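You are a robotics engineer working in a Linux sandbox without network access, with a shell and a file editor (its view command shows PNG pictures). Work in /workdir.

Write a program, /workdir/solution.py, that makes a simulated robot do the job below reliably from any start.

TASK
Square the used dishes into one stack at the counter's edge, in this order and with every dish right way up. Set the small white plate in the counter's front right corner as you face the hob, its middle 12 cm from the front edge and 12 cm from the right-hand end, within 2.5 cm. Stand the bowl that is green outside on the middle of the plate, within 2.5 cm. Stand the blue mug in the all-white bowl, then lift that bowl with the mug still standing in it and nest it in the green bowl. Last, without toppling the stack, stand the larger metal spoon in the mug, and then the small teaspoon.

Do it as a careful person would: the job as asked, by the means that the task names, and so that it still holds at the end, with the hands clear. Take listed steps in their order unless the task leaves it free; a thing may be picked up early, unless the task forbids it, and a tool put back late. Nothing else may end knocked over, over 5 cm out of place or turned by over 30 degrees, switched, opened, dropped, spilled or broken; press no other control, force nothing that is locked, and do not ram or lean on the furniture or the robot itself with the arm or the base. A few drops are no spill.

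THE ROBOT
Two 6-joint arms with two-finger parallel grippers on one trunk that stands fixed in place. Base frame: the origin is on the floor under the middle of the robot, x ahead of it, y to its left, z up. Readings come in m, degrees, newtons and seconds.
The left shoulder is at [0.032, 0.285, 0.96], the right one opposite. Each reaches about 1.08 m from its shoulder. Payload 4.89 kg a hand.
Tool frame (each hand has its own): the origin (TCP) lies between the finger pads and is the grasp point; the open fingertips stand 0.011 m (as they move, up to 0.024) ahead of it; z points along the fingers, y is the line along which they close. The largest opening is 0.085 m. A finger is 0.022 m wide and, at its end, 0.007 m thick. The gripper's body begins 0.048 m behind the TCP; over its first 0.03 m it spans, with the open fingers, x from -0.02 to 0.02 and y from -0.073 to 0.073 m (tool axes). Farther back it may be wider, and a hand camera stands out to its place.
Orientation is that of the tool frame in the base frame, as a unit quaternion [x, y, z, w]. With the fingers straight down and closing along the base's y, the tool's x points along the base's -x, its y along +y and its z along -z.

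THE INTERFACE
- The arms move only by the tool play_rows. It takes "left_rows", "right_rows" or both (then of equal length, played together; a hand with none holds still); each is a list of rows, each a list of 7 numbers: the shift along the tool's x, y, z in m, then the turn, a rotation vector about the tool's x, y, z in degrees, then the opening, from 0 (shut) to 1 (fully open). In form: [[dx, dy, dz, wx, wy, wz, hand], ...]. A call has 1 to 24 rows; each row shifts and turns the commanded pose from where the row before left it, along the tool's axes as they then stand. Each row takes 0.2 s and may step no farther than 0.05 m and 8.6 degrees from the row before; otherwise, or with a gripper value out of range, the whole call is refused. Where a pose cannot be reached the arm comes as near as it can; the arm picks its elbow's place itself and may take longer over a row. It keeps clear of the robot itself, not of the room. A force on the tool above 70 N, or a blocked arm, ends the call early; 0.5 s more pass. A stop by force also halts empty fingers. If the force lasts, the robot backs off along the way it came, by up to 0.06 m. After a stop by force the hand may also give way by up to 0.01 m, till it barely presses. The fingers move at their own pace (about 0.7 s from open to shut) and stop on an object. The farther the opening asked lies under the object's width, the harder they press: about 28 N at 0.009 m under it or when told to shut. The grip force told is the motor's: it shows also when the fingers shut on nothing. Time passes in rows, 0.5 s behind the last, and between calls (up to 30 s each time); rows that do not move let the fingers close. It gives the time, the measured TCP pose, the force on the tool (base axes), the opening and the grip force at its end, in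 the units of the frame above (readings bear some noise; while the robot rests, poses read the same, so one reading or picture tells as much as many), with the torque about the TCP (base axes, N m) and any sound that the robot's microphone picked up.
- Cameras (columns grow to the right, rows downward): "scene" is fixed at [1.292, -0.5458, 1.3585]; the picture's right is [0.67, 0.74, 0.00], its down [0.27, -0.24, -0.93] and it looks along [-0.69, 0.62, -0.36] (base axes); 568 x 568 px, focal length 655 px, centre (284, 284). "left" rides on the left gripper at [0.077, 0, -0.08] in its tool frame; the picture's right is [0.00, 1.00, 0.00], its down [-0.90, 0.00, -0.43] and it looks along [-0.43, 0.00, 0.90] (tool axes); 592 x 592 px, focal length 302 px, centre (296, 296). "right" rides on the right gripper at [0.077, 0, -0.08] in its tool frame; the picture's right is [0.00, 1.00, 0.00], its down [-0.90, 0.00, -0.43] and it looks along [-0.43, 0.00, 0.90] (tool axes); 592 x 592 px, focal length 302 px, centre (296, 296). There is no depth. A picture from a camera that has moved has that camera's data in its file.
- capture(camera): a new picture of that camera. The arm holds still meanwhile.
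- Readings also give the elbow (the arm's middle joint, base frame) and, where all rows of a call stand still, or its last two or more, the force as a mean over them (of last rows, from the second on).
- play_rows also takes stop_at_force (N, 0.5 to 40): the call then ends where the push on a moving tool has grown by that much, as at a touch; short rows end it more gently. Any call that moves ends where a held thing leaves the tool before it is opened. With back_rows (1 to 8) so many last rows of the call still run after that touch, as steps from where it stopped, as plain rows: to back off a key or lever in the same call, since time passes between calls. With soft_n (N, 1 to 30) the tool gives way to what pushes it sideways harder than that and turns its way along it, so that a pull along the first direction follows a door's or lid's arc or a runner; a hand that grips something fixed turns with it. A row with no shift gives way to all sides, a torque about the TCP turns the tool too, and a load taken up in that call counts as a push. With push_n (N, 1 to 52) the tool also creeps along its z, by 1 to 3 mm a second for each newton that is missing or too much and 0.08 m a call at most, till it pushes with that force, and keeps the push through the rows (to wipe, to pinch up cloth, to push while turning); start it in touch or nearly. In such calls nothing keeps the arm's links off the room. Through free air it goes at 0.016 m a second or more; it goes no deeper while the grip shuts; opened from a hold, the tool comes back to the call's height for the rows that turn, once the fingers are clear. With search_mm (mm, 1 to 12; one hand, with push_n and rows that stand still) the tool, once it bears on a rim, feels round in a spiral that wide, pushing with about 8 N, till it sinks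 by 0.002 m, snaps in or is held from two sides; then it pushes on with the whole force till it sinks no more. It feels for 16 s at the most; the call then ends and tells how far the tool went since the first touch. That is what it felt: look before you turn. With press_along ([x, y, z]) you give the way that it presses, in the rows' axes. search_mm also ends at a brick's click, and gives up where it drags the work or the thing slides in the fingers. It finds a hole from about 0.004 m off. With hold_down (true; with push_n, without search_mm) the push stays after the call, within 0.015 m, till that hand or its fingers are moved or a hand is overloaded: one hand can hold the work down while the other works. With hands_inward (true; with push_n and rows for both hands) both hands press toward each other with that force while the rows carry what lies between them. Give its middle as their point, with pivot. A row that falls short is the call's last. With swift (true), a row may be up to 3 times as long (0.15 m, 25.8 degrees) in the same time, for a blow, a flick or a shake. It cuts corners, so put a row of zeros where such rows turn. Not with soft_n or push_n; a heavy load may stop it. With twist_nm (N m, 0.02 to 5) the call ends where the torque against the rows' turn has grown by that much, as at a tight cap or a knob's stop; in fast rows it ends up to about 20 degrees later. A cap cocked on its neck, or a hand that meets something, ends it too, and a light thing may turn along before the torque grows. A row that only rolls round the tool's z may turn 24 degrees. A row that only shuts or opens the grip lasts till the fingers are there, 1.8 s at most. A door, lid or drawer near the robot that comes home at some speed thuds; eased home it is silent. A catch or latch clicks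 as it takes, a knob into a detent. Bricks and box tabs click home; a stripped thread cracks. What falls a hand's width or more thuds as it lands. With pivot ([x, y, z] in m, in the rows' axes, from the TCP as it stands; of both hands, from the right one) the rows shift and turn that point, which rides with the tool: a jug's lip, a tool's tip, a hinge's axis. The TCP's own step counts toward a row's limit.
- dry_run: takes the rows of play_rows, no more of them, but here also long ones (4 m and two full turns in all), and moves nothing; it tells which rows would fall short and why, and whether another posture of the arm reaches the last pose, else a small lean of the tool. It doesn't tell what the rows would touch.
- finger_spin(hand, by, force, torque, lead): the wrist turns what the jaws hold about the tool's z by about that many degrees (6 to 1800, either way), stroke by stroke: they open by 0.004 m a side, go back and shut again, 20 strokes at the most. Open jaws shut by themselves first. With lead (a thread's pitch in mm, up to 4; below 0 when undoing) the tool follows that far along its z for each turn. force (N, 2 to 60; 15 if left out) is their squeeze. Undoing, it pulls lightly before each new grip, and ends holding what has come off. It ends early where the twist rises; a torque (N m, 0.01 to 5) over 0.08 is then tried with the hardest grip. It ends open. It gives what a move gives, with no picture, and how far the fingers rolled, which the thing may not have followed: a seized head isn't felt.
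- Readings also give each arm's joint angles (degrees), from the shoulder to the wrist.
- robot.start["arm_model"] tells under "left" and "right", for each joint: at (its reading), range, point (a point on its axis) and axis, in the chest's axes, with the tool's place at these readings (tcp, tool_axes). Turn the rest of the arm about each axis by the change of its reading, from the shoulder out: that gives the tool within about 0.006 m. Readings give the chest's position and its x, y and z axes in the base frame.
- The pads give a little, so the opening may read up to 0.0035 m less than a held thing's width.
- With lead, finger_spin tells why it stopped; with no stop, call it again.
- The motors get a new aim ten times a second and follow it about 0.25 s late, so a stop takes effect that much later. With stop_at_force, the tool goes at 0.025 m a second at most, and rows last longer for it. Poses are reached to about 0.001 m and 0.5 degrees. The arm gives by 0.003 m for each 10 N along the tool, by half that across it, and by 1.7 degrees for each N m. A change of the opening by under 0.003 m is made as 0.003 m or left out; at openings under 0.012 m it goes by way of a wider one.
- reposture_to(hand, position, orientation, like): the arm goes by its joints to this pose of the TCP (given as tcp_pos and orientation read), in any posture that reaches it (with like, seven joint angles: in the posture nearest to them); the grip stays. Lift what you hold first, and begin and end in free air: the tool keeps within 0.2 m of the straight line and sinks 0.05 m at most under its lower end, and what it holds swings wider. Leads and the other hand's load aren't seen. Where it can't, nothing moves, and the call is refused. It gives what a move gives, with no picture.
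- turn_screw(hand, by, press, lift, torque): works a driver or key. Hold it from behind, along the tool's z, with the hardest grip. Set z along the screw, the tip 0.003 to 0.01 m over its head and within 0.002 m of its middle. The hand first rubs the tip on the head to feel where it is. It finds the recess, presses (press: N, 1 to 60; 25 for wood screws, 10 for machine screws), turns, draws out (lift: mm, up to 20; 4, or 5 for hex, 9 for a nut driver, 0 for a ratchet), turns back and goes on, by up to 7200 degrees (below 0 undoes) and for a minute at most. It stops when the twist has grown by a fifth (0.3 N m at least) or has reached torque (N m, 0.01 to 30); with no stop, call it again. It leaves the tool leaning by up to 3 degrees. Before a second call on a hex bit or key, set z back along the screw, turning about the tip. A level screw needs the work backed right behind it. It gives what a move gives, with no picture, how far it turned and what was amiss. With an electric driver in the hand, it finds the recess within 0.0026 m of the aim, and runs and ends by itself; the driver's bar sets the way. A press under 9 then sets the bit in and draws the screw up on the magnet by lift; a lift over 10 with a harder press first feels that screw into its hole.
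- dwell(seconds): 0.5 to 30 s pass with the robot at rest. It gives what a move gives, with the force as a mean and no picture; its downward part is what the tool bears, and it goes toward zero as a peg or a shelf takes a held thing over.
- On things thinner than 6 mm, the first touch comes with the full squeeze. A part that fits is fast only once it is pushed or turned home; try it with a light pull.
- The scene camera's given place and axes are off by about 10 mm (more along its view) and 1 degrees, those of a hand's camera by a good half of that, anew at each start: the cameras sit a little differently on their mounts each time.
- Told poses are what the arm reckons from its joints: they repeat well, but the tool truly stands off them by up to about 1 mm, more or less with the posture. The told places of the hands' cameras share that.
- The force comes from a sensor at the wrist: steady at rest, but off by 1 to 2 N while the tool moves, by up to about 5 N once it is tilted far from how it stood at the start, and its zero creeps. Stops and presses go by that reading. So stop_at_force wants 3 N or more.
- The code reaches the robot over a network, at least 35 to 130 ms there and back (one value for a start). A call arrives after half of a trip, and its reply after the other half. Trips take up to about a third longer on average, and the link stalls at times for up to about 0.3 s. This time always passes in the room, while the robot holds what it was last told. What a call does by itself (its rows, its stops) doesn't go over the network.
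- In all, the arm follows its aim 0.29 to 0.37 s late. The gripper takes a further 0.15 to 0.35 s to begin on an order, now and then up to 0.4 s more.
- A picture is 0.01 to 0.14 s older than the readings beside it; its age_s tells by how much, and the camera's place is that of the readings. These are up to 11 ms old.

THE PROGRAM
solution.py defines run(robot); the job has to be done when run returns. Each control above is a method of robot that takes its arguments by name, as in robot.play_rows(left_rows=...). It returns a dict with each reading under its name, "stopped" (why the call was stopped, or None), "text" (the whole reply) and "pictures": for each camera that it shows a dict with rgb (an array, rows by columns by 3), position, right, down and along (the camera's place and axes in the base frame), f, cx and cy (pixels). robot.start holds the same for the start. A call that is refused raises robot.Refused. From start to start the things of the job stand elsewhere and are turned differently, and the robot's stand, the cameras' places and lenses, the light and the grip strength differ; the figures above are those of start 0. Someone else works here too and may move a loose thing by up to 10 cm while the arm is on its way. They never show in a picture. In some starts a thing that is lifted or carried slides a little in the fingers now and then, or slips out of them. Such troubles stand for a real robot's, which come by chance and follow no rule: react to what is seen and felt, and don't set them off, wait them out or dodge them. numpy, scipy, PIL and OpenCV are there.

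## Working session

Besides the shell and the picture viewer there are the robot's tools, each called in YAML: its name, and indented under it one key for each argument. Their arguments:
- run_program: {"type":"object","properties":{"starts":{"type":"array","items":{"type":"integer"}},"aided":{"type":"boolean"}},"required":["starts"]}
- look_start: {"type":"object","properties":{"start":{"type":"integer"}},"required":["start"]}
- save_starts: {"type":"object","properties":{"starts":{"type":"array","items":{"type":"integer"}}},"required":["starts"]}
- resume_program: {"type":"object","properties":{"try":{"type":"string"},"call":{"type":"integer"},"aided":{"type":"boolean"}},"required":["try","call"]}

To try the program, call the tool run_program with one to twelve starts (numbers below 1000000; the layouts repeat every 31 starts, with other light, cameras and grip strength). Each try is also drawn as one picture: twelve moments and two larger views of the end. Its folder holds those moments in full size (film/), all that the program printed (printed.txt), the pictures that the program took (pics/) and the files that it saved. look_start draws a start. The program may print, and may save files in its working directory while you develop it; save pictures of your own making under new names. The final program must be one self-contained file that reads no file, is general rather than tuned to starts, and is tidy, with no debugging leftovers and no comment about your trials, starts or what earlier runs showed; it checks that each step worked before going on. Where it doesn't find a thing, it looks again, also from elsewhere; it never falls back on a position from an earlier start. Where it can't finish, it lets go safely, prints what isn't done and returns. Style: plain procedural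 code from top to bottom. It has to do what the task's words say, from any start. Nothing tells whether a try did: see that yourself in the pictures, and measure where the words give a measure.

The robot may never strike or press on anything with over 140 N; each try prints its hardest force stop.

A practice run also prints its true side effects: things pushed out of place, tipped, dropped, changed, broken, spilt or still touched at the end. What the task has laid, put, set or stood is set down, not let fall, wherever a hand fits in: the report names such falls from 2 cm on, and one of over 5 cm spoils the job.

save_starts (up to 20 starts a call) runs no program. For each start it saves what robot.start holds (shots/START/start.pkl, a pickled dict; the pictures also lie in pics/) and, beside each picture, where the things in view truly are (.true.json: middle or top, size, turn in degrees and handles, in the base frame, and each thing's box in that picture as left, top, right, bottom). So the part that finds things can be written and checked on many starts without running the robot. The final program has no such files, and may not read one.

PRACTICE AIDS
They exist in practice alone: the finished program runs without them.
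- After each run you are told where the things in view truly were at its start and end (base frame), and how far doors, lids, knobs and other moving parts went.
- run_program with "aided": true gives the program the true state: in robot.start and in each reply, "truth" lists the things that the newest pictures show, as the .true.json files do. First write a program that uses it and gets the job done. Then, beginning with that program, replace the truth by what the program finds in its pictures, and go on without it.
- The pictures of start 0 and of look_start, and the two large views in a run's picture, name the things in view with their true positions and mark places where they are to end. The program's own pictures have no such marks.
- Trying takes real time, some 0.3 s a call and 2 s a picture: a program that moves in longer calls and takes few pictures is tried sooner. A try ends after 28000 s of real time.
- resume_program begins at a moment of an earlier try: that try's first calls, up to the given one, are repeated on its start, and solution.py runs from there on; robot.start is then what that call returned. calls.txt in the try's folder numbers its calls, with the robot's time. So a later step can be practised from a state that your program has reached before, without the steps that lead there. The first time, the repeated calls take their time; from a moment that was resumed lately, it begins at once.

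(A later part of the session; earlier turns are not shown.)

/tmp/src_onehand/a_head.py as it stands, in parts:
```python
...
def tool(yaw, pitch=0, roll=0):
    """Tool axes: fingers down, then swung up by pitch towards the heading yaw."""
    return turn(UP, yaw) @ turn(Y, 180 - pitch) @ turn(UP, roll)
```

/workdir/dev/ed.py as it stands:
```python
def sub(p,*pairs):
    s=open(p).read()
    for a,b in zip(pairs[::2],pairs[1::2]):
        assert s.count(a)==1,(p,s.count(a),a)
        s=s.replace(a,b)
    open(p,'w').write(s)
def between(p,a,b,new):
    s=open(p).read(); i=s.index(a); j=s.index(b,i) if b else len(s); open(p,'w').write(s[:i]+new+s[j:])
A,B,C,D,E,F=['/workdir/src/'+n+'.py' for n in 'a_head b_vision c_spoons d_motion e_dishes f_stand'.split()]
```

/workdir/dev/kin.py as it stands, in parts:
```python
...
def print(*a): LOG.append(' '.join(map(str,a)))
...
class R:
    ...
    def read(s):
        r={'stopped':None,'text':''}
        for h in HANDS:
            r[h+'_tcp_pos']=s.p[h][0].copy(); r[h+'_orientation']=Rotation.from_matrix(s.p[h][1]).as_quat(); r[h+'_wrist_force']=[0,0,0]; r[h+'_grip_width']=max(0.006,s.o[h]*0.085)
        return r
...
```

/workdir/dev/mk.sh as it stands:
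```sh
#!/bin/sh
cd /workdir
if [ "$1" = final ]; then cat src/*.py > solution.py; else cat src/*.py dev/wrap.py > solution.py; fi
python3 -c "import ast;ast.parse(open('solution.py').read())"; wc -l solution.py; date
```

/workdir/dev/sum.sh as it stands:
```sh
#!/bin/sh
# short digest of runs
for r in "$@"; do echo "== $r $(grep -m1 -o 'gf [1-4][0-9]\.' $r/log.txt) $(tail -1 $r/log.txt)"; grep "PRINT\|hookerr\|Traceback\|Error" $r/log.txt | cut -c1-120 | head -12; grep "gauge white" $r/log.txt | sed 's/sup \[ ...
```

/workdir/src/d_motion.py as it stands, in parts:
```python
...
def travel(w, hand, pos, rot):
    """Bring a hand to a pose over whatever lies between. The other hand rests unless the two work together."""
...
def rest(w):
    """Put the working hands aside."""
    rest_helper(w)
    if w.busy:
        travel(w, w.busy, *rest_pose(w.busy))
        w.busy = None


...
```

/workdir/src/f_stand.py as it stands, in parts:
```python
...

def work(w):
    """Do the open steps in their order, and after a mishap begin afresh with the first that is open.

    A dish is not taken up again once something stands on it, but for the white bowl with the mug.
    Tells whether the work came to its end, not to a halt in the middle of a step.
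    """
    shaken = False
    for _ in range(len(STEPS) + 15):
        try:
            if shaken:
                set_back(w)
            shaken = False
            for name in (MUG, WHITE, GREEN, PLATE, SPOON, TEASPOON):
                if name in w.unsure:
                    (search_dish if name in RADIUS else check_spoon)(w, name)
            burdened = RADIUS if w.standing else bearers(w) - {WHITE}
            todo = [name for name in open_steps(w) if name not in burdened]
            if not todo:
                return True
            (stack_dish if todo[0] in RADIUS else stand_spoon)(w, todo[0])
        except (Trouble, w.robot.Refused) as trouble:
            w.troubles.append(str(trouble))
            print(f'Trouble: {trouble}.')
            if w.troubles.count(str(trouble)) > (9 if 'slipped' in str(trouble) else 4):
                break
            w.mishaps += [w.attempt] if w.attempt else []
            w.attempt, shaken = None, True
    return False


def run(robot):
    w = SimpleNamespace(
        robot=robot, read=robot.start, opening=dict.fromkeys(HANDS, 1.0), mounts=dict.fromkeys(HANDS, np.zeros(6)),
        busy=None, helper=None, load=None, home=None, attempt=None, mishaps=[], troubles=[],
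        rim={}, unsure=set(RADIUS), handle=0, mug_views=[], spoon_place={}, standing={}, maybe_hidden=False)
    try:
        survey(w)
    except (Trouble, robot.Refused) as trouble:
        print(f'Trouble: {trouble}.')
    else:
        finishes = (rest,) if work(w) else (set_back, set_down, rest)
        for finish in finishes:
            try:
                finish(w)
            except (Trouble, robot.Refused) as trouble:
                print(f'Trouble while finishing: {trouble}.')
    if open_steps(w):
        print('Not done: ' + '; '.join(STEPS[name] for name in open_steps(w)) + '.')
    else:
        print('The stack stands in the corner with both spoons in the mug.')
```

```bash
cd /workdir && sh dev/sum.sh runs/034_*; grep -n "gauge green" runs/034_start50/log.txt | cut -c1-200; echo; sed -n 1,60p runs/034_start62/log.txt | cut -c1-190
```

```text
== runs/034_start42 gf 37. [159] real time 742
[130] PRINT Trouble: the teaspoon slipped out of the fingers.
[159] PRINT The stack stands in the corner with both spoons in the mug.
[82] gauge white bowl  [ 0.5 68.9 30.3] droop 0.0 err[ 0.7 -0.6 -1.7] T(yaw 20 tilt 2)
[116] handles [267] T(yaw 96 tilt 54) T(yaw 80 tilt 0) T(yaw -145 tilt 7)
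[156] handles [265] T(yaw 101 tilt 53) T(yaw 135 tilt 74) T(yaw -145 tilt 9)
[158] handles [266, 334] T(yaw 101 tilt 53) T(yaw 135 tilt 74) T(yaw -145 tilt 9)
== runs/034_start46 gf 40. [148] real time 724
[148] PRINT The stack stands in the corner with both spoons in the mug.
[82] gauge white bowl  [ 0.6 69.2 29.3] droop 0.0 err[-0.  -0.2 -1.9] T(yaw -88 tilt 2)
[116] handles [208] T(yaw 32 tilt 63)  T(yaw -178 tilt 9)
[147] handles [131, 215] T(yaw 34 tilt 62) T(yaw -76 tilt 77) T(yaw -177 tilt 10)
== runs/034_start50 gf 36. [143] real time 702
[143] PRINT The stack stands in the corner with both spoons in the mug.
[82] gauge white bowl  [ 0.2 68.7 28.7] droop 0.0 err[ 0.7 -2.3  2.4] T(yaw -90 tilt 2)
[117] handles [254] T(yaw 70 tilt 57) T(yaw 78 tilt 5) T(yaw 174 tilt 3)
[142] handles [250, 310] T(yaw 73 tilt 56) T(yaw 144 tilt 80) T(yaw 172 tilt 5)
== runs/034_start62 gf 21. [162] real time 786
[31] PRINT Trouble: the plate slipped out of the fingers.
[162] PRINT The stack stands in the corner with both spoons in the mug.
[100] gauge white bowl  [ 0.2 68.8 29.5] droop 0.0 err[-0.1 -2.9  2. ] T(yaw -90 tilt 3)
[136] handles [352] T(yaw 169 tilt 53) T(yaw 72 tilt 0) T(yaw -14 tilt 3)
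[161] handles [353, 301] T(yaw 169 tilt 52) T(yaw 127 tilt 79) T(yaw -9 tilt 3)
== runs/034_start63 gf 36. [142] real time 659
[142] PRINT The stack stands in the corner with both spoons in the mug.
[82] gauge white bowl  [-0.1 68.6 29.5] droop 0.0 err[-0.2 -1.2 -0.8] T(yaw 89 tilt 2)
[114] handles [351] T(yaw 165 tilt 54) T(yaw 42 tilt 0) T(yaw -16 tilt 2)
[137] handles [290] T(yaw 163 tilt 56) T(yaw 109 tilt 79) T(yaw -14 tilt 4)
[141] handles [356, 296] T(yaw 163 tilt 56) T(yaw 109 tilt 79) T(yaw -14 tilt 4)
== runs/034_start64 gf 30. [143] real time 669
[143] PRINT The stack stands in the corner with both spoons in the mug.
[82] gauge white bowl  [ 0.2 69.  29.1] droop 0.0 err[-1.1 -0.2 -2. ] T(yaw -90 tilt 2)
[117] handles [342] T(yaw 168 tilt 57) T(yaw 111 tilt 0) T(yaw 27 tilt 3)
[142] handles [347, 268] T(yaw 163 tilt 56) T(yaw 74 tilt 80) T(yaw 29 tilt 2)
31:[47] gauge green bowl sup [1.0, 1.0, 0.36, 0.28, 0.0, 0.0] [-0.6 68.8 32.8] droop 1.3 err[ 0.6 -1.2  0.7] T(yaw -91 tilt 2)

[23] calib (np.float64(0.9109537999574471), array([ 2.7, -1.3,  0.5, 10.4,  2.3,  5.1]), array([  3.1,  -1.1, -10. ,   2.4,  -4.4,  -6.5]))
[23] corner (array([ 451.2, -394.3,  911. ]), np.float64(-1.0))
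[23] spot mug True sup [0.99] [ 868.7 -245.1 1006. ] tilt 1.4 err[1.7 0.9 1.5] T(yaw -3 tilt 0) handle 0
[23] spot green bowl True sup [0.98] [750.6 151.6 979. ] tilt 0.0 err[0.6 0.6 1. ] T(yaw 101 tilt 0) 
[23] spot white bowl True sup [0.89] [565.7 200.2 979. ] tilt 1.5 err[0.7 0.2 1. ] T(yaw -90 tilt 0) 
[23] spot plate True sup [0.96] [532.3 -23.7 931. ] tilt 0.3 err[0.3 0.3 1. ] T(yaw -172 tilt 0) 
[23] PLAN plate [('right', -70, -160)] spin 0 handle 0
[25] spot plate True sup [1.0] [532.6 -23.8 931. ] tilt 0.4 err[0.6 0.2 1. ] T(yaw -172 tilt 0) 
[26]    . right n14 [0.5811, -0.1601, 0.9383] F [3.5, 2.5, 3.5] w 0.0161 gf 0.1 
[27] spot plate True sup [0.99] [531.4 -21.2 931. ] tilt 0.5 err[-0.6  2.8  1. ] T(yaw -172 tilt 0) 
[28]    . right n9 [0.5675, -0.1187, 0.9384] F [2.9, 1.3, 2.7] w 0.0161 gf 0.6 
[29]    . right n3 [0.5675, -0.1188, 0.9381] F [2.6, 1.4, 2.6] w 0.0044 gf 21.8 
[30]    . right n7 [0.5676, -0.1188, 0.9633] F [3.1, 2.8, -0.7] w 0.0048 gf 21.4 
[30] route right zmax 0.979 zmed 0.979 n 21
[31]    . right n17 [0.6157, -0.2256, 0.9782] F [3.2, 3.2, 4.2] w 0.0 gf 18.4 in row 9 (right hand): the held thing left the tool; the commanded pose is now the
[31] PRINT Trouble: the plate slipped out of the fingers.
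[32]    . right n3 [0.6157, -0.2259, 0.978] F [3.3, 2.9, 4.2] w 0.0187 gf 0.1 
[35] MOVED side plate [532. -24. 920.] -> [556. -68. 920.] tilt 0
[35] spot plate False sup [0.14] [ 580.1 -127.9  931. ] tilt 0.0 err[ 24.1 -59.9   1. ] T(yaw -171 tilt 0) 
[35] spot plate True sup [1.0] [555.6 -67.1 931. ] tilt 0.3 err[-0.4  0.9  1. ] T(yaw -171 tilt 0) 
[35] PLAN plate [('right', -70, -160)] spin 0 handle 0
[37] spot plate True sup [1.0] [555.7 -67.4 931. ] tilt 0.4 err[-0.3  0.6  1. ] T(yaw -171 tilt 0) 
[38]    . right n15 [0.6053, -0.2034, 0.9375] F [3.4, 2.3, 2.9] w 0.0161 gf 0.0 
[39] spot plate True sup [0.99] [554.5 -64.1 931. ] tilt 0.6 err[-1.5  3.9  1. ] T(yaw -171 tilt 0) 
[40]    . right n9 [0.591, -0.1622, 0.9383] F [3.5, 0.5, 1.5] w 0.0165 gf 0.9 
[41]    . right n3 [0.591, -0.1623, 0.938] F [3.3, 0.6, 2.6] w 0.0044 gf 21.8 
[42]    . right n7 [0.5912, -0.1623, 0.9633] F [3.8, 2.1, -1.3] w 0.0048 gf 21.8 
[42] route right zmax 0.978 zmed 0.978 n 18
[43]    . right n14 [0.6107, -0.3747, 0.9726] F [3.3, 2.3, -0.3] w 0.0048 gf 22.1 
[44]    . right n9 [0.6104, -0.3752, 0.9391] F [3.4, 2.6, 2.8] w 0.0044 gf 21.4 
[45]    . right n3 [0.6102, -0.3749, 0.9383] F [3.3, 2.2, 3.2] w 0.0161 gf 0.1 
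[48] MOVED side plate [556. -68. 920.] -> [ 573. -277.  920.] tilt 0
[48] spot plate True sup [1.0] [ 573.9 -277.2  931. ] tilt 0.4 err[ 0.9 -0.2  1. ] T(yaw -171 tilt 0) 
[48] PLAN green bowl [('right', -100, 170)] spin 0 handle 0
[50] spot green bowl True sup [0.99] [750.9 152.2 979. ] tilt 0.3 err[0.9 1.2 1. ] T(yaw 101 tilt 0) 
[51]    . right n15 [0.7355, 0.0636, 1.0245] F [0.4, 1.1, 0.9] w 0.0268 gf 0.1 
[52] MOVED scrap bowl [750. 151. 944.] -> [752. 218. 944.] tilt 0
[52] spot green bowl True sup [0.13, 0.98] [752.7 220.5 979. ] tilt 0.5 err[0.7 2.5 1. ] T(yaw 100 tilt 0) 
[52] PLAN green bowl [('right', -130, 140)] spin 0 handle 0
[54] spot green bowl True sup [0.91] [752.6 217.9 979. ] tilt 1.0 err[ 0.6 -0.1  1. ] T(yaw 100 tilt 0) 
[55]    . right n15 [0.6944, 0.1495, 1.0253] F [0.1, 0.0, 1.5] w 0.0268 gf 0.1 
[56] spot green bowl True sup [1.0] [753.1 218.5 979. ] tilt 0.5 err[1.1 0.5 1. ] T(yaw 100 tilt 0) 
[57]    . right n10 [0.7064, 0.1613, 0.9818] F [0.1, 0.3, 1.0] w 0.0268 gf 0.1 
[58]    . right n3 [0.706, 0.161, 0.9817] F [0.0, -0.3, 1.3] w 0.004 gf 21.2 
[59]    . right n7 [0.7059, 0.1606, 1.0071] F [0.1, -0.2, -2.5] w 0.004 gf 20.6 
[59] route right zmax 1.039 zmed 1.027 n 39
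[60]    . right n24 [0.5562, -0.257, 1.0245] F [0.5, 0.7, -2.0] w 0.0035 gf 20.8 
[61]    . right n5 [0.5282, -0.3344, 1.0254] F [0.0, 0.9, -2.2] w 0.0035 gf 20.8 
[62]    . right n4 [0.5274, -0.3352, 1.0271] F [-0.6, 0.7, -2.4] w 0.0035 gf 20.3 
[63] gauge green bowl sup [0.92, 0.49, 0.35, 0.0, 0.0, 0.0] [-0.3 69.2 29.6] droop 1.1 err[ 0.8 -0.8  0.7] T(yaw 100 tilt 1)
[63] spot plate True sup [1.0] [ 573.5 -276.8  931. ] tilt 0.5 err[0.5 0.2 1. ] T(yaw -171 tilt 0) 
[64]    . right n12 [0.5248, -0.3347, 0.9889] F [0.0, 0.3, -1.2] w 0.0035 gf 20.0 in row 12 (right hand): TOUCH; the
[65]    . right n3 [0.525, -0.3346, 0.9891] F [0.2, 0.8, 0.9] w 0.0268 gf 0.1 
[68] MOVED scrap bowl [ 575. -277.  988.] -> [ 573. -275.  950.] tilt 0
[68] spot green bowl True sup [1.0] [ 575.3 -274.8  985. ] tilt 1.1 err[2.3 0.2 1. ] T(yaw 100 tilt 0) 
[68] PLAN mug [('right', -88, 180)] spin 0 handle 0
[70] spot mug True sup [1.0] [ 868.7 -244.8 1006. ] tilt 0.6 err[1.7 1.2 1.5] T(yaw -3 tilt 0) handle 356
[71]    . right n15 [0.8581, -0.2824, 1.045] F [-0.5, -0.2, 0.7] w 0.0268 gf 0.1 
[72] spot mug True sup [1.0] [ 869.2 -245.  1006. ] tilt 0.6 err[2.1 1.  1.5] T(yaw -3 tilt 0) handle 356
[73]    . right n9 [0.8702, -0.2813, 1.0022] F [-1.5, 0.1, 0.3] w 0.0268 gf 0.1 
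```

View /workdir/runs/034_start46/film.png

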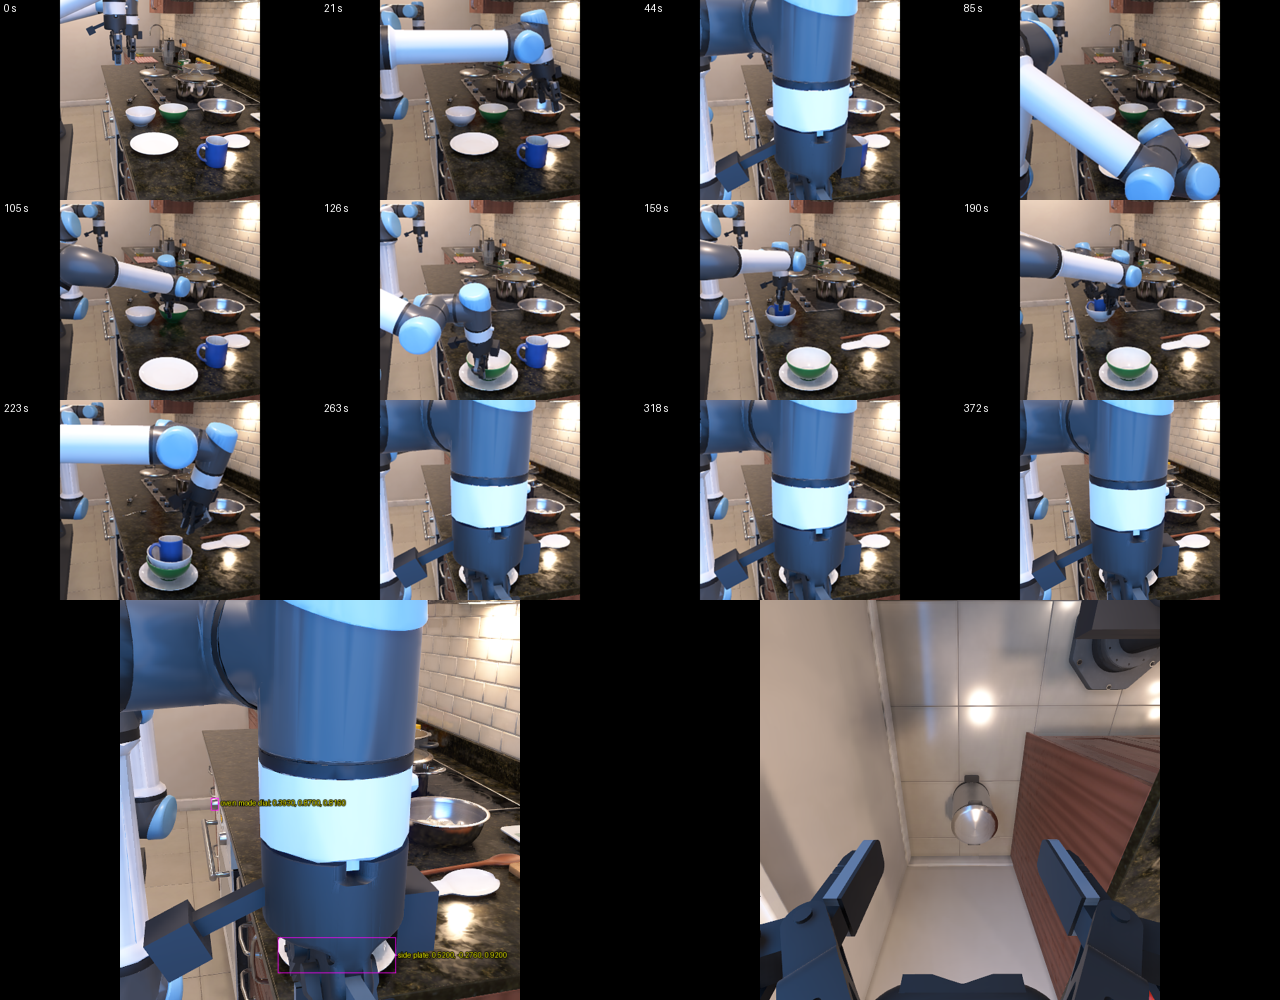

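```bash
cd /workdir && python3 - <<'E'
import pickle,glob,numpy as np
np.set_printoptions(precision=2,suppress=True)
for k in range(20):
    s=pickle.load(open(f'shots/{k}/start.pkl','rb'))
    p=s['pictures']['scene']
    print(k,np.array(p['position']),np.array(p['along']),round(p['f']),np.array(s['left_tcp_pos']),np.array(s['right_tcp_pos']))
E
```

```text
0 [ 1.29 -0.55  1.36] [-0.69  0.62 -0.36] 655 [0.43 0.21 1.24] [ 0.38 -0.09  1.24]
1 [ 1.08 -0.71  1.28] [-0.58  0.77 -0.26] 755 [0.46 0.31 1.25] [ 0.38 -0.08  1.27]
2 [ 0.04 -0.8   1.3 ] [ 0.6   0.76 -0.24] 504 [0.44 0.17 1.22] [ 0.45 -0.16  1.25]
3 [ 1.07 -0.62  1.26] [-0.61  0.75 -0.23] 767 [0.46 0.33 1.27] [ 0.46 -0.11  1.2 ]
4 [ 0.63 -0.86  1.31] [-0.    0.96 -0.27] 464 [0.43 0.21 1.27] [ 0.36 -0.14  1.3 ]
5 [ 0.15 -0.77  1.43] [ 0.48  0.79 -0.38] 519 [0.53 0.27 1.22] [ 0.44 -0.18  1.26]
6 [0.84 1.06 1.5 ] [-0.23 -0.84 -0.49] 586 [0.34 0.19 1.3 ] [ 0.44 -0.17  1.22]
7 [ 0.18 -1.11  1.47] [ 0.31  0.9  -0.31] 738 [0.49 0.28 1.25] [ 0.37 -0.12  1.27]
8 [ 1.16 -0.98  1.65] [-0.49  0.73 -0.48] 780 [0.47 0.31 1.23] [ 0.38 -0.08  1.23]
9 [ 1.15 -0.69  1.32] [-0.64  0.7  -0.32] 708 [0.4  0.26 1.3 ] [ 0.38 -0.08  1.23]
10 [ 0.95 -0.79  1.49] [-0.4   0.75 -0.52] 592 [0.44 0.18 1.26] [ 0.53 -0.18  1.2 ]
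11 [ 0.25 -0.8   1.41] [ 0.36  0.85 -0.39] 538 [0.44 0.18 1.25] [ 0.35 -0.16  1.32]
12 [ 1.05 -0.7   1.3 ] [-0.56  0.78 -0.29] 728 [0.38 0.28 1.31] [ 0.46 -0.13  1.23]
13 [ 1.2  -0.73  1.32] [-0.64  0.7  -0.31] 721 [0.36 0.14 1.26] [ 0.37 -0.13  1.3 ]
14 [ 0.61 -0.84  1.31] [-0.03  0.96 -0.28] 606 [0.34 0.19 1.3 ] [ 0.46 -0.12  1.2 ]
15 [ 1.13 -0.51  1.39] [-0.68  0.62 -0.4 ] 689 [0.35 0.16 1.3 ] [ 0.44 -0.17  1.22]
16 [0.88 0.96 1.48] [-0.33 -0.79 -0.51] 671 [0.43 0.19 1.24] [ 0.46 -0.11  1.2 ]
17 [ 0.67 -0.89  1.31] [ 0.    0.96 -0.27] 468 [0.48 0.29 1.25] [ 0.44 -0.18  1.26]
18 [0.84 1.03 1.49] [-0.35 -0.81 -0.47] 504 [0.47 0.3  1.23] [ 0.38 -0.09  1.24]
19 [ 0.54 -0.8   1.51] [ 0.04  0.86 -0.51] 638 [0.5  0.26 1.22] [ 0.38 -0.09  1.28]
```

View /workdir/runs/034_start62/film.png

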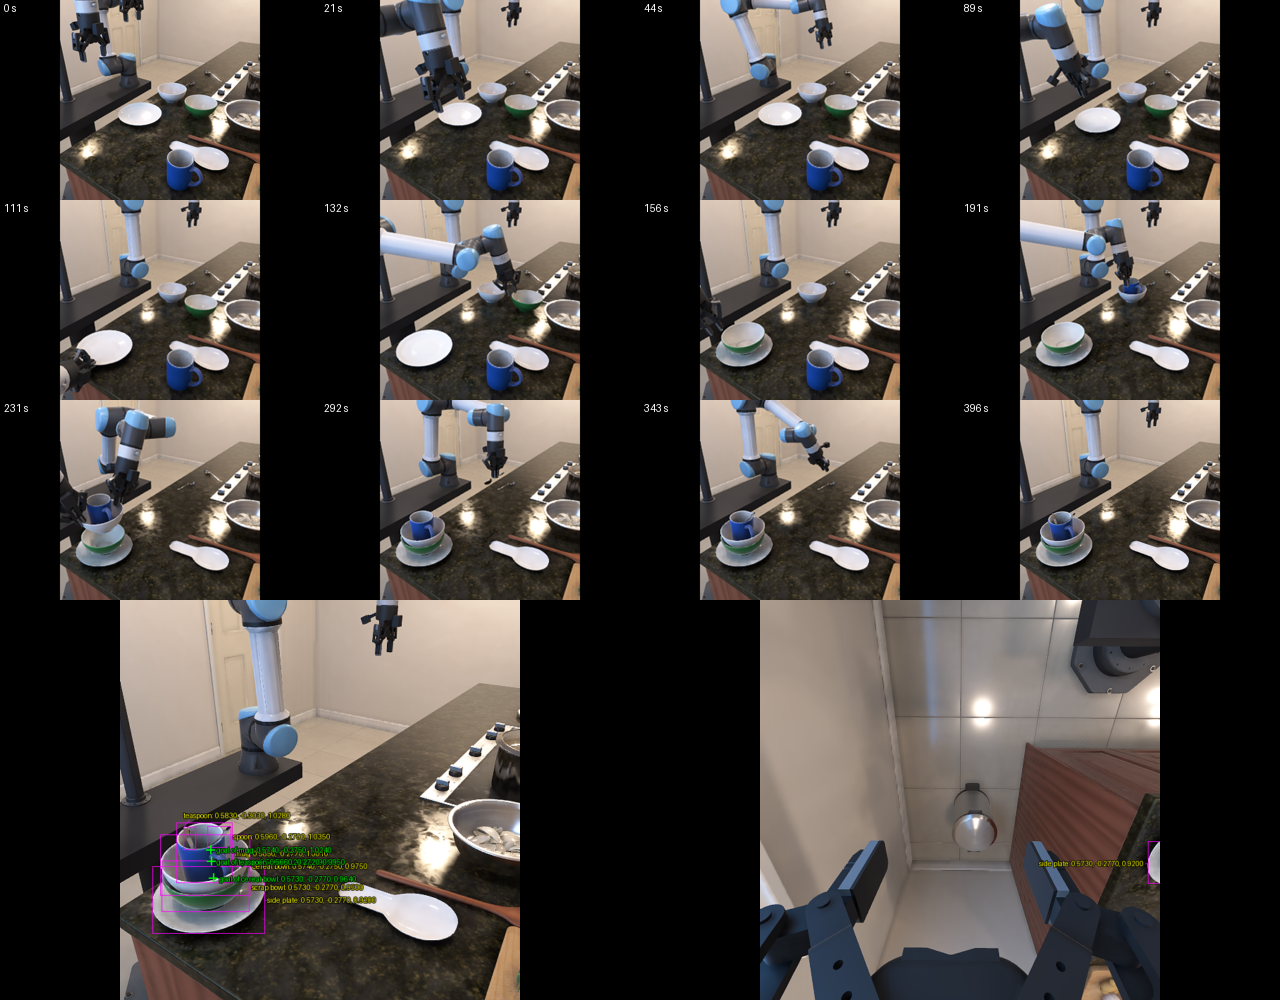

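```bash
cd /workdir && python3 - <<'E'
exec(open('/workdir/dev/ed.py').read())
sub(F,'''def work(w):
''','''def withdraw(w):
    """Take the hands away: the left one to the side, the right one high up in front of the trunk."""
    rest(w)
    travel(w, 'right', np.array([0.36, 0, 1.32]), tool(0))


def work(w):
''')
sub(F,"finishes = (rest,) if work(w) else (set_back, set_down, rest)","finishes = (withdraw,) if work(w) else (set_back, set_down, withdraw)")
E
sh dev/mk.sh && timeout 500 python3 dev/kin.py 0 12 2>&1 | tail
```

```text
1609 solution.py
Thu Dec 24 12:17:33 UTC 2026
5 rows 1184 bad 1 4s ['p:l170/-15', 'g:l150/0', 'm:r-140/15', 'w:r-100l90/0'] [('left', 173, -30), ('left', 113, -90)] [] 0 
```

run_program:
  starts: [65,66,67,68,69,70,71,72]
  aided: true

```text
start 65: the program ran to its end; ended at 341 s after 142 calls; force stops 0; side effects: none; picture: runs/035_start65/film.png
truly, at the start (base frame, m): side plate middle [0.517, -0.024, 0.92], turned 78.0 degrees; counter front strip top [0.535, 0.75, 0.91], turned -90.0 degrees; scrap bowl middle [0.7, 0.19, 0.944], turned -90.0 degrees; mug middle [0.781, -0.189, 0.957], turned -14.0 degrees; cereal bowl middle [0.46, 0.214, 0.944], turned 80.0 degrees; spoon middle [0.476, 0.505, 0.919], turned 176.0 degrees; teaspoon middle [0.567, 0.394, 0.917], turned -36.0 degrees; front right knob middle [0.71, 0.45, 0.93], turned to 0.0 degrees (shut 0.0, open 240.0)
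truly, at the end (base frame, m): side plate middle [0.519, -0.224, 0.92], turned 79.0 degrees; counter front strip top [0.535, 0.75, 0.91], turned -90.0 degrees; scrap bowl middle [0.519, -0.223, 0.95], turned -90.0 degrees; mug middle [0.532, -0.23, 1.001], turned -9.0 degrees; cereal bowl middle [0.522, -0.224, 0.975], turned 81.0 degrees; spoon middle [0.54, -0.245, 1.035], turned 141.0 degrees; teaspoon middle [0.516, -0.265, 1.023], turned 91.0 degrees; warming knob middle [0.71, 0.75, 0.93], turned to 0.0 degrees (shut 0.0, open 240.0)
truly, parts that move: front right knob turns from 0 (shut) to 240 (open) degrees: 0 at the start, 0 to 0 on the way, 0 at the end; oven temperature dial turns from 0 (shut) to 260 (open) degrees: 0 at the start, 0 to 0 on the way, 0 at the end; warming knob turns from 0 (shut) to 240 (open) degrees: 0 at the start, 0 to 0 on the way, 0 at the end; back right knob turns from 0 (shut) to 240 (open) degrees: 0 at the start, 0 to 0 on the way, 0 at the end; top utensil unit drawer slides from 0 (shut) to 475 (open) mm: 0 at the start, 0 to 0 on the way, 0 at the end; second utensil unit drawer slides from 0 (shut) to 475 (open) mm: 0 at the start, 0 to 0 on the way, 0 at the end; back left knob turns from 0 (shut) to 240 (open) degrees: 0 at the start, 0 to 0 on the way, 0 at the end
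The stack stands in the corner with both spoons in the mug.

start 66: the program ran to its end; ended at 378 s after 157 calls; force stops 0; side effects: none; picture: runs/035_start66/film.png
truly, at the start (base frame, m): side plate middle [0.497, -0.073, 0.92], turned -6.0 degrees; counter front strip top [0.535, 0.7, 0.91], turned -90.0 degrees; scrap bowl middle [0.7, 0.14, 0.944], turned -90.0 degrees; mug middle [0.875, -0.257, 0.957], turned -9.0 degrees; cereal bowl middle [0.527, 0.177, 0.944], turned -175.0 degrees; spoon middle [0.51, 0.485, 0.919], turned 178.0 degrees; teaspoon middle [0.466, 0.306, 0.917], turned 13.0 degrees
truly, at the end (base frame, m): side plate middle [0.524, -0.275, 0.92], turned -5.0 degrees; counter front strip top [0.535, 0.7, 0.91], turned -90.0 degrees; scrap bowl middle [0.523, -0.275, 0.95], turned -90.0 degrees; mug middle [0.538, -0.276, 1.002], turned -7.0 degrees; cereal bowl middle [0.527, -0.274, 0.975], turned -174.0 degrees; spoon middle [0.551, -0.271, 1.038], turned 169.0 degrees; teaspoon middle [0.538, -0.299, 1.031], turned 141.0 degrees
truly, parts that move: front right knob turns from 0 (shut) to 240 (open) degrees: 0 at the start, 0 to 0 on the way, 0 at the end; top utensil unit drawer slides from 0 (shut) to 475 (open) mm: 0 at the start, 0 to 0 on the way, 0 at the end; back right knob turns from 0 (shut) to 240 (open) degrees: 0 at the start, 0 to 0 on the way, 0 at the end; oven temperature dial turns from 0 (shut) to 260 (open) degrees: 0 at the start, 0 to 0 on the way, 0 at the end; warming knob turns from 0 (shut) to 240 (open) degrees: 0 at the start, 0 to 0 on the way, 0 at the end; back left knob turns from 0 (shut) to 240 (open) degrees: 0 at the start, 0 to 0 on the way, 0 at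 the end
Trouble: the large spoon slipped out of the fingers.
The stack stands in the corner with both spoons in the mug.

start 67: the program ran to its end; ended at 427 s after 178 calls; force stops 0; side effects: none; picture: runs/035_start67/film.png
truly, at the start (base frame, m): side plate middle [0.535, -0.07, 0.92], turned -90.0 degrees; counter front strip top [0.535, 0.65, 0.91], turned -90.0 degrees; scrap bowl middle [0.7, 0.09, 0.944], turned -90.0 degrees; mug middle [0.713, -0.323, 0.957], turned 46.0 degrees; cereal bowl middle [0.515, 0.15, 0.944], turned -90.0 degrees; spoon middle [0.593, 0.541, 0.919], turned 141.0 degrees; teaspoon middle [0.655, 0.324, 0.917], turned -84.0 degrees; front right knob middle [0.71, 0.35, 0.93], turned to 0.0 degrees (shut 0.0, open 240.0); back right knob middle [0.71, 0.46, 0.93], turned to 0.0 degrees (shut 0.0, open 240.0)
truly, at the end (base frame, m): side plate middle [0.521, -0.323, 0.92], turned -90.0 degrees; counter front strip top [0.535, 0.65, 0.91], turned -90.0 degrees; scrap bowl middle [0.521, -0.322, 0.95], turned -90.0 degrees; mug middle [0.533, -0.316, 1.001], turned 31.0 degrees; cereal bowl middle [0.522, -0.322, 0.975], turned -90.0 degrees; spoon middle [0.545, -0.335, 1.035], turned 161.0 degrees; teaspoon middle [0.524, -0.357, 1.027], turned 99.0 degrees; oven mode dial middle [0.393, 0.82, 0.816], turned to 0.0 degrees (shut 0.0, open 270.0); back left knob middle [0.71, 0.84, 0.93], turned to 0.0 degrees (shut 0.0, open 240.0)
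truly, parts that move: front right knob turns from 0 (shut) to 240 (open) degrees: 0 at the start, 0 to 0 on the way, 0 at the end; back right knob turns from 0 (shut) to 240 (open) degrees: 0 at the start, 0 to 0 on the way, 0 at the end; oven mode dial turns from 0 (shut) to 270 (open) degrees: 0 at the start, 0 to 0 on the way, 0 at the end; back left knob turns from 0 (shut) to 240 (open) degrees: 0 at the start, 0 to 0 on the way, 0 at the end; top utensil unit drawer slides from 0 (shut) to 475 (open) mm: 0 at the start, 0 to 0 on the way, 0 at the end; oven temperature dial turns from 0 (shut) to 260 (open) degrees: 0 at the start, 0 to 0 on the way, 0 at the end; warming knob turns from 0 (shut) to 240 (open) degrees: 0 at the start, 0 to 0 on the way, 0 at the end; store cupboard door turns from 0 (shut) to 108 (open) degrees: 0 at the start, 0 to 0 on the way, 0 at the end
Trouble: the teaspoon is not seen in the mug.
The teaspoon went into the mug and is not on the counter: the other spoon hides its handle.
The stack stands in the corner with both spoons in the mug.

start 68: the program ran to its end; ended at 374 s after 154 calls; force stops 0; side effects: none; picture: runs/035_start68/film.png
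truly, at the start (base frame, m): side plate middle [0.544, -0.108, 0.92], turned -171.0 degrees; counter front strip top [0.585, 0.65, 0.91], turned -90.0 degrees; scrap bowl middle [0.75, 0.155, 0.944], turned -103.0 degrees; mug middle [0.96, -0.371, 0.957], turned -44.0 degrees; cereal bowl middle [0.527, 0.333, 0.944], turned -76.0 degrees; spoon middle [0.641, 0.515, 0.919], turned -152.0 degrees; teaspoon middle [0.69, 0.361, 0.917], turned -75.0 degrees
truly, at the end (base frame, m): side plate middle [0.575, -0.329, 0.92], turned -170.0 degrees; counter front strip top [0.585, 0.65, 0.91], turned -90.0 degrees; scrap bowl middle [0.576, -0.329, 0.95], turned -100.0 degrees; mug middle [0.589, -0.332, 1.001], turned -15.0 degrees; cereal bowl middle [0.578, -0.327, 0.975], turned -77.0 degrees; spoon middle [0.599, -0.334, 1.036], turned 158.0 degrees; teaspoon middle [0.579, -0.359, 1.028], turned 109.0 degrees
truly, parts that move: front right knob turns from 0 (shut) to 240 (open) degrees: 0 at the start, 0 to 0 on the way, 0 at the end; back right knob turns from 0 (shut) to 240 (open) degrees: 0 at the start, 0 to 0 on the way, 0 at the end; oven temperature dial turns from 0 (shut) to 260 (open) degrees: 0 at the start, 0 to 0 on the way, 0 at the end; warming knob turns from 0 (shut) to 240 (open) degrees: 0 at the start, 0 to 0 on the way, 0 at the end; back left knob turns from 0 (shut) to 240 (open) degrees: 0 at the start, 0 to 0 on the way, 0 at the end; store cupboard door turns from 0 (shut) to 108 (open) degrees: 0 at the start, 0 to 0 on the way, 0 at the end; top utensil unit drawer slides from 0 (shut) to 475 (open) mm: 0 at the start, 0 to 0 on the way, 0 at the end; oven mode dial turns from 0 (shut) to 270 (open) degrees: 0 at the start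, 0 to 0 on the way, 0 at the end
The stack stands in the corner with both spoons in the mug.

start 69: the program ran to its end; ended at 368 s after 149 calls; force stops 0; side effects: none; picture: runs/035_start69/film.png
truly, at the start (base frame, m): side plate middle [0.573, -0.115, 0.92], turned 97.0 degrees; counter front strip top [0.535, 0.7, 0.91], turned -90.0 degrees; scrap bowl middle [0.675, 0.255, 0.944], turned -174.0 degrees; mug middle [0.753, -0.261, 0.957], turned 103.0 degrees; cereal bowl middle [0.488, 0.135, 0.944], turned 164.0 degrees; spoon middle [0.527, 0.529, 0.919], turned -112.0 degrees; teaspoon middle [0.452, 0.301, 0.917], turned -37.0 degrees; front right knob middle [0.71, 0.4, 0.93], turned to 0.0 degrees (shut 0.0, open 240.0); back right knob middle [0.71, 0.51, 0.93], turned to 0.0 degrees (shut 0.0, open 240.0)
truly, at the end (base frame, m): side plate middle [0.52, -0.274, 0.92], turned 97.0 degrees; counter front strip top [0.535, 0.7, 0.91], turned -90.0 degrees; scrap bowl middle [0.52, -0.272, 0.95], turned -175.0 degrees; mug middle [0.512, -0.263, 1.001], turned 148.0 degrees; cereal bowl middle [0.523, -0.27, 0.975], turned 163.0 degrees; spoon middle [0.56, -0.282, 1.034], turned 144.0 degrees; teaspoon middle [0.544, -0.3, 1.026], turned 165.0 degrees; oven mode dial middle [0.393, 0.87, 0.816], turned to 0.0 degrees (shut 0.0, open 270.0); back left knob middle [0.71, 0.89, 0.93], turned to 0.0 degrees (shut 0.0, open 240.0); warming knob middle [0.71, 0.7, 0.93], turned to 0.0 degrees (shut 0.0, open 240.0)
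truly, parts that move: front right knob turns from 0 (shut) to 240 (open) degrees: 0 at the start, 0 to 0 on the way, 0 at the end; back right knob turns from 0 (shut) to 240 (open) degrees: 0 at the start, 0 to 0 on the way, 0 at the end; oven mode dial turns from 0 (shut) to 270 (open) degrees: 0 at the start, 0 to 0 on the way, 0 at the end; top utensil unit drawer slides from 0 (shut) to 475 (open) mm: 0 at the start, 0 to 0 on the way, 0 at the end; oven temperature dial turns from 0 (shut) to 260 (open) degrees: 0 at the start, 0 to 0 on the way, 0 at the end; warming knob turns from 0 (shut) to 240 (open) degrees: 0 at the start, 0 to 0 on the way, 0 at the end; back left knob turns from 0 (shut) to 240 (open) degrees: 0 at the start, 0 to 0 on the way, 0 at the end; store cupboard door turns from 0 (shut) to 108 (open) degrees: 0 at the start, 0 to 0 on the way, 0 at the end
The stack stands in the corner with both spoons in the mug.

start 70: the program ran to its end; ended at 435 s after 183 calls; force stops 0; side effects: none; picture: runs/035_start70/film.png
truly, at the start (base frame, m): side plate middle [0.551, -0.148, 0.92], turned 173.0 degrees; counter front strip top [0.535, 0.7, 0.91], turned -90.0 degrees; scrap bowl middle [0.7, 0.14, 0.944], turned -90.0 degrees; mug middle [0.818, -0.279, 0.957], turned -149.0 degrees; cereal bowl middle [0.578, 0.332, 0.944], turned 84.0 degrees; spoon middle [0.512, 0.558, 0.919], turned 12.0 degrees; teaspoon middle [0.471, 0.45, 0.917], turned 178.0 degrees
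truly, at the end (base frame, m): side plate middle [0.52, -0.276, 0.92], turned 172.0 degrees; counter front strip top [0.535, 0.7, 0.91], turned -90.0 degrees; scrap bowl middle [0.52, -0.275, 0.95], turned -91.0 degrees; mug middle [0.51, -0.286, 1.0], turned -134.0 degrees; cereal bowl middle [0.519, -0.275, 0.975], turned 85.0 degrees; spoon middle [0.52, -0.299, 1.035], turned 81.0 degrees; teaspoon middle [0.549, -0.291, 1.026], turned 175.0 degrees
truly, parts that move: front right knob turns from 0 (shut) to 240 (open) degrees: 0 at the start, 0 to 0 on the way, 0 at the end; top utensil unit drawer slides from 0 (shut) to 475 (open) mm: 0 at the start, 0 to 0 on the way, 0 at the end; back right knob turns from 0 (shut) to 240 (open) degrees: 0 at the start, 0 to 0 on the way, 0 at the end; oven temperature dial turns from 0 (shut) to 260 (open) degrees: 0 at the start, 0 to 0 on the way, 0 at the end; warming knob turns from 0 (shut) to 240 (open) degrees: 0 at the start, 0 to 0 on the way, 0 at the end; back left knob turns from 0 (shut) to 240 (open) degrees: 0 at the start, 0 to 0 on the way, 0 at the end; kitchen scale tare button slides from 0 (shut) to 2 (open) mm: -0 at the start, -0 to -0 on the way, -0 at the end; oven mode dial turns from 0 (shut) to 270 (open) degrees: 0 at the start, 0 to 0 on the way, 0 at the end
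Trouble: the large spoon slipped out of the fingers.
Trouble: the teaspoon slipped out of the fingers.
The stack stands in the corner with both spoons in the mug.

start 71: the program ran to its end; ended at 363 s after 150 calls; force stops 0; side effects: none; picture: runs/035_start71/film.png
truly, at the start (base frame, m): side plate middle [0.44, -0.02, 0.92], turned 92.0 degrees; counter front strip top [0.485, 0.75, 0.91], turned -90.0 degrees; scrap bowl middle [0.65, 0.19, 0.944], turned -90.0 degrees; mug middle [0.876, -0.26, 0.957], turned -76.0 degrees; cereal bowl middle [0.473, 0.194, 0.944], turned 14.0 degrees; spoon middle [0.432, 0.645, 0.919], turned 44.0 degrees; teaspoon middle [0.403, 0.43, 0.917], turned -20.0 degrees
truly, at the end (base frame, m): side plate middle [0.468, -0.223, 0.92], turned 93.0 degrees; counter front strip top [0.485, 0.75, 0.91], turned -90.0 degrees; scrap bowl middle [0.467, -0.221, 0.95], turned -91.0 degrees; mug middle [0.479, -0.228, 1.001], turned -24.0 degrees; cereal bowl middle [0.468, -0.222, 0.975], turned 13.0 degrees; spoon middle [0.488, -0.232, 1.037], turned 145.0 degrees; teaspoon middle [0.464, -0.254, 1.028], turned 94.0 degrees; warming knob middle [0.66, 0.75, 0.93], turned to 0.0 degrees (shut 0.0, open 240.0); back left knob middle [0.66, 0.94, 0.93], turned to 0.0 degrees (shut 0.0, open 240.0)
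truly, parts that move: warming knob turns from 0 (shut) to 240 (open) degrees: 0 at the start, 0 to 0 on the way, 0 at the end; back left knob turns from 0 (shut) to 240 (open) degrees: 0 at the start, 0 to 0 on the way, 0 at the end; oven temperature dial turns from 0 (shut) to 260 (open) degrees: 0 at the start, 0 to 0 on the way, 0 at the end; front right knob turns from 0 (shut) to 240 (open) degrees: 0 at the start, 0 to 0 on the way, 0 at the end; top utensil unit drawer slides from 0 (shut) to 475 (open) mm: 0 at the start, 0 to 0 on the way, 0 at the end; back right knob turns from 0 (shut) to 240 (open) degrees: 0 at the start, 0 to 0 on the way, 0 at the end; oven mode dial turns from 0 (shut) to 270 (open) degrees: 0 at the start, 0 to 0 on the way, 0 at the end
The stack stands in the corner with both spoons in the mug.

start 72: the program ran to its end; ended at 364 s after 145 calls; force stops 0; side effects: none; picture: runs/035_start72/film.png
truly, at the start (base frame, m): side plate middle [0.56, -0.101, 0.92], turned 3.0 degrees; counter front strip top [0.535, 0.7, 0.91], turned -90.0 degrees; scrap bowl middle [0.7, 0.14, 0.944], turned -90.0 degrees; mug middle [0.846, -0.326, 0.957], turned -35.0 degrees; cereal bowl middle [0.515, 0.2, 0.944], turned -90.0 degrees; spoon middle [0.58, 0.652, 0.919], turned -27.0 degrees; teaspoon middle [0.522, 0.441, 0.917], turned 131.0 degrees; front right knob middle [0.71, 0.4, 0.93], turned to 0.0 degrees (shut 0.0, open 240.0); back right knob middle [0.71, 0.51, 0.93], turned to 0.0 degrees (shut 0.0, open 240.0)
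truly, at the end (base frame, m): side plate middle [0.525, -0.276, 0.92], turned 2.0 degrees; counter front strip top [0.535, 0.7, 0.91], turned -90.0 degrees; scrap bowl middle [0.525, -0.274, 0.95], turned -91.0 degrees; mug middle [0.541, -0.274, 1.001], turned -18.0 degrees; cereal bowl middle [0.529, -0.272, 0.975], turned -89.0 degrees; spoon middle [0.554, -0.258, 1.036], turned -176.0 degrees; teaspoon middle [0.552, -0.27, 1.028], turned -130.0 degrees
truly, parts that move: front right knob turns from 0 (shut) to 240 (open) degrees: 0 at the start, 0 to 0 on the way, 0 at the end; back right knob turns from 0 (shut) to 240 (open) degrees: 0 at the start, 0 to 0 on the way, 0 at the end; top utensil unit drawer slides from 0 (shut) to 475 (open) mm: 0 at the start, 0 to 0 on the way, 0 at the end; oven temperature dial turns from 0 (shut) to 260 (open) degrees: 0 at the start, 0 to 0 on the way, 0 at the end; warming knob turns from 0 (shut) to 240 (open) degrees: 0 at the start, 0 to 0 on the way, 0 at the end; back left knob turns from 0 (shut) to 240 (open) degrees: 0 at the start, 0 to 0 on the way, 0 at the end; store cupboard door turns from 0 (shut) to 108 (open) degrees: 0 at the start, 0 to 0 on the way, 0 at the end; second utensil unit drawer slides from 0 (shut) to 475 (open) mm: 0 at the start, 0 to 0 on the way, 0 at the end
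The stack stands in the corner with both spoons in the mug.
```

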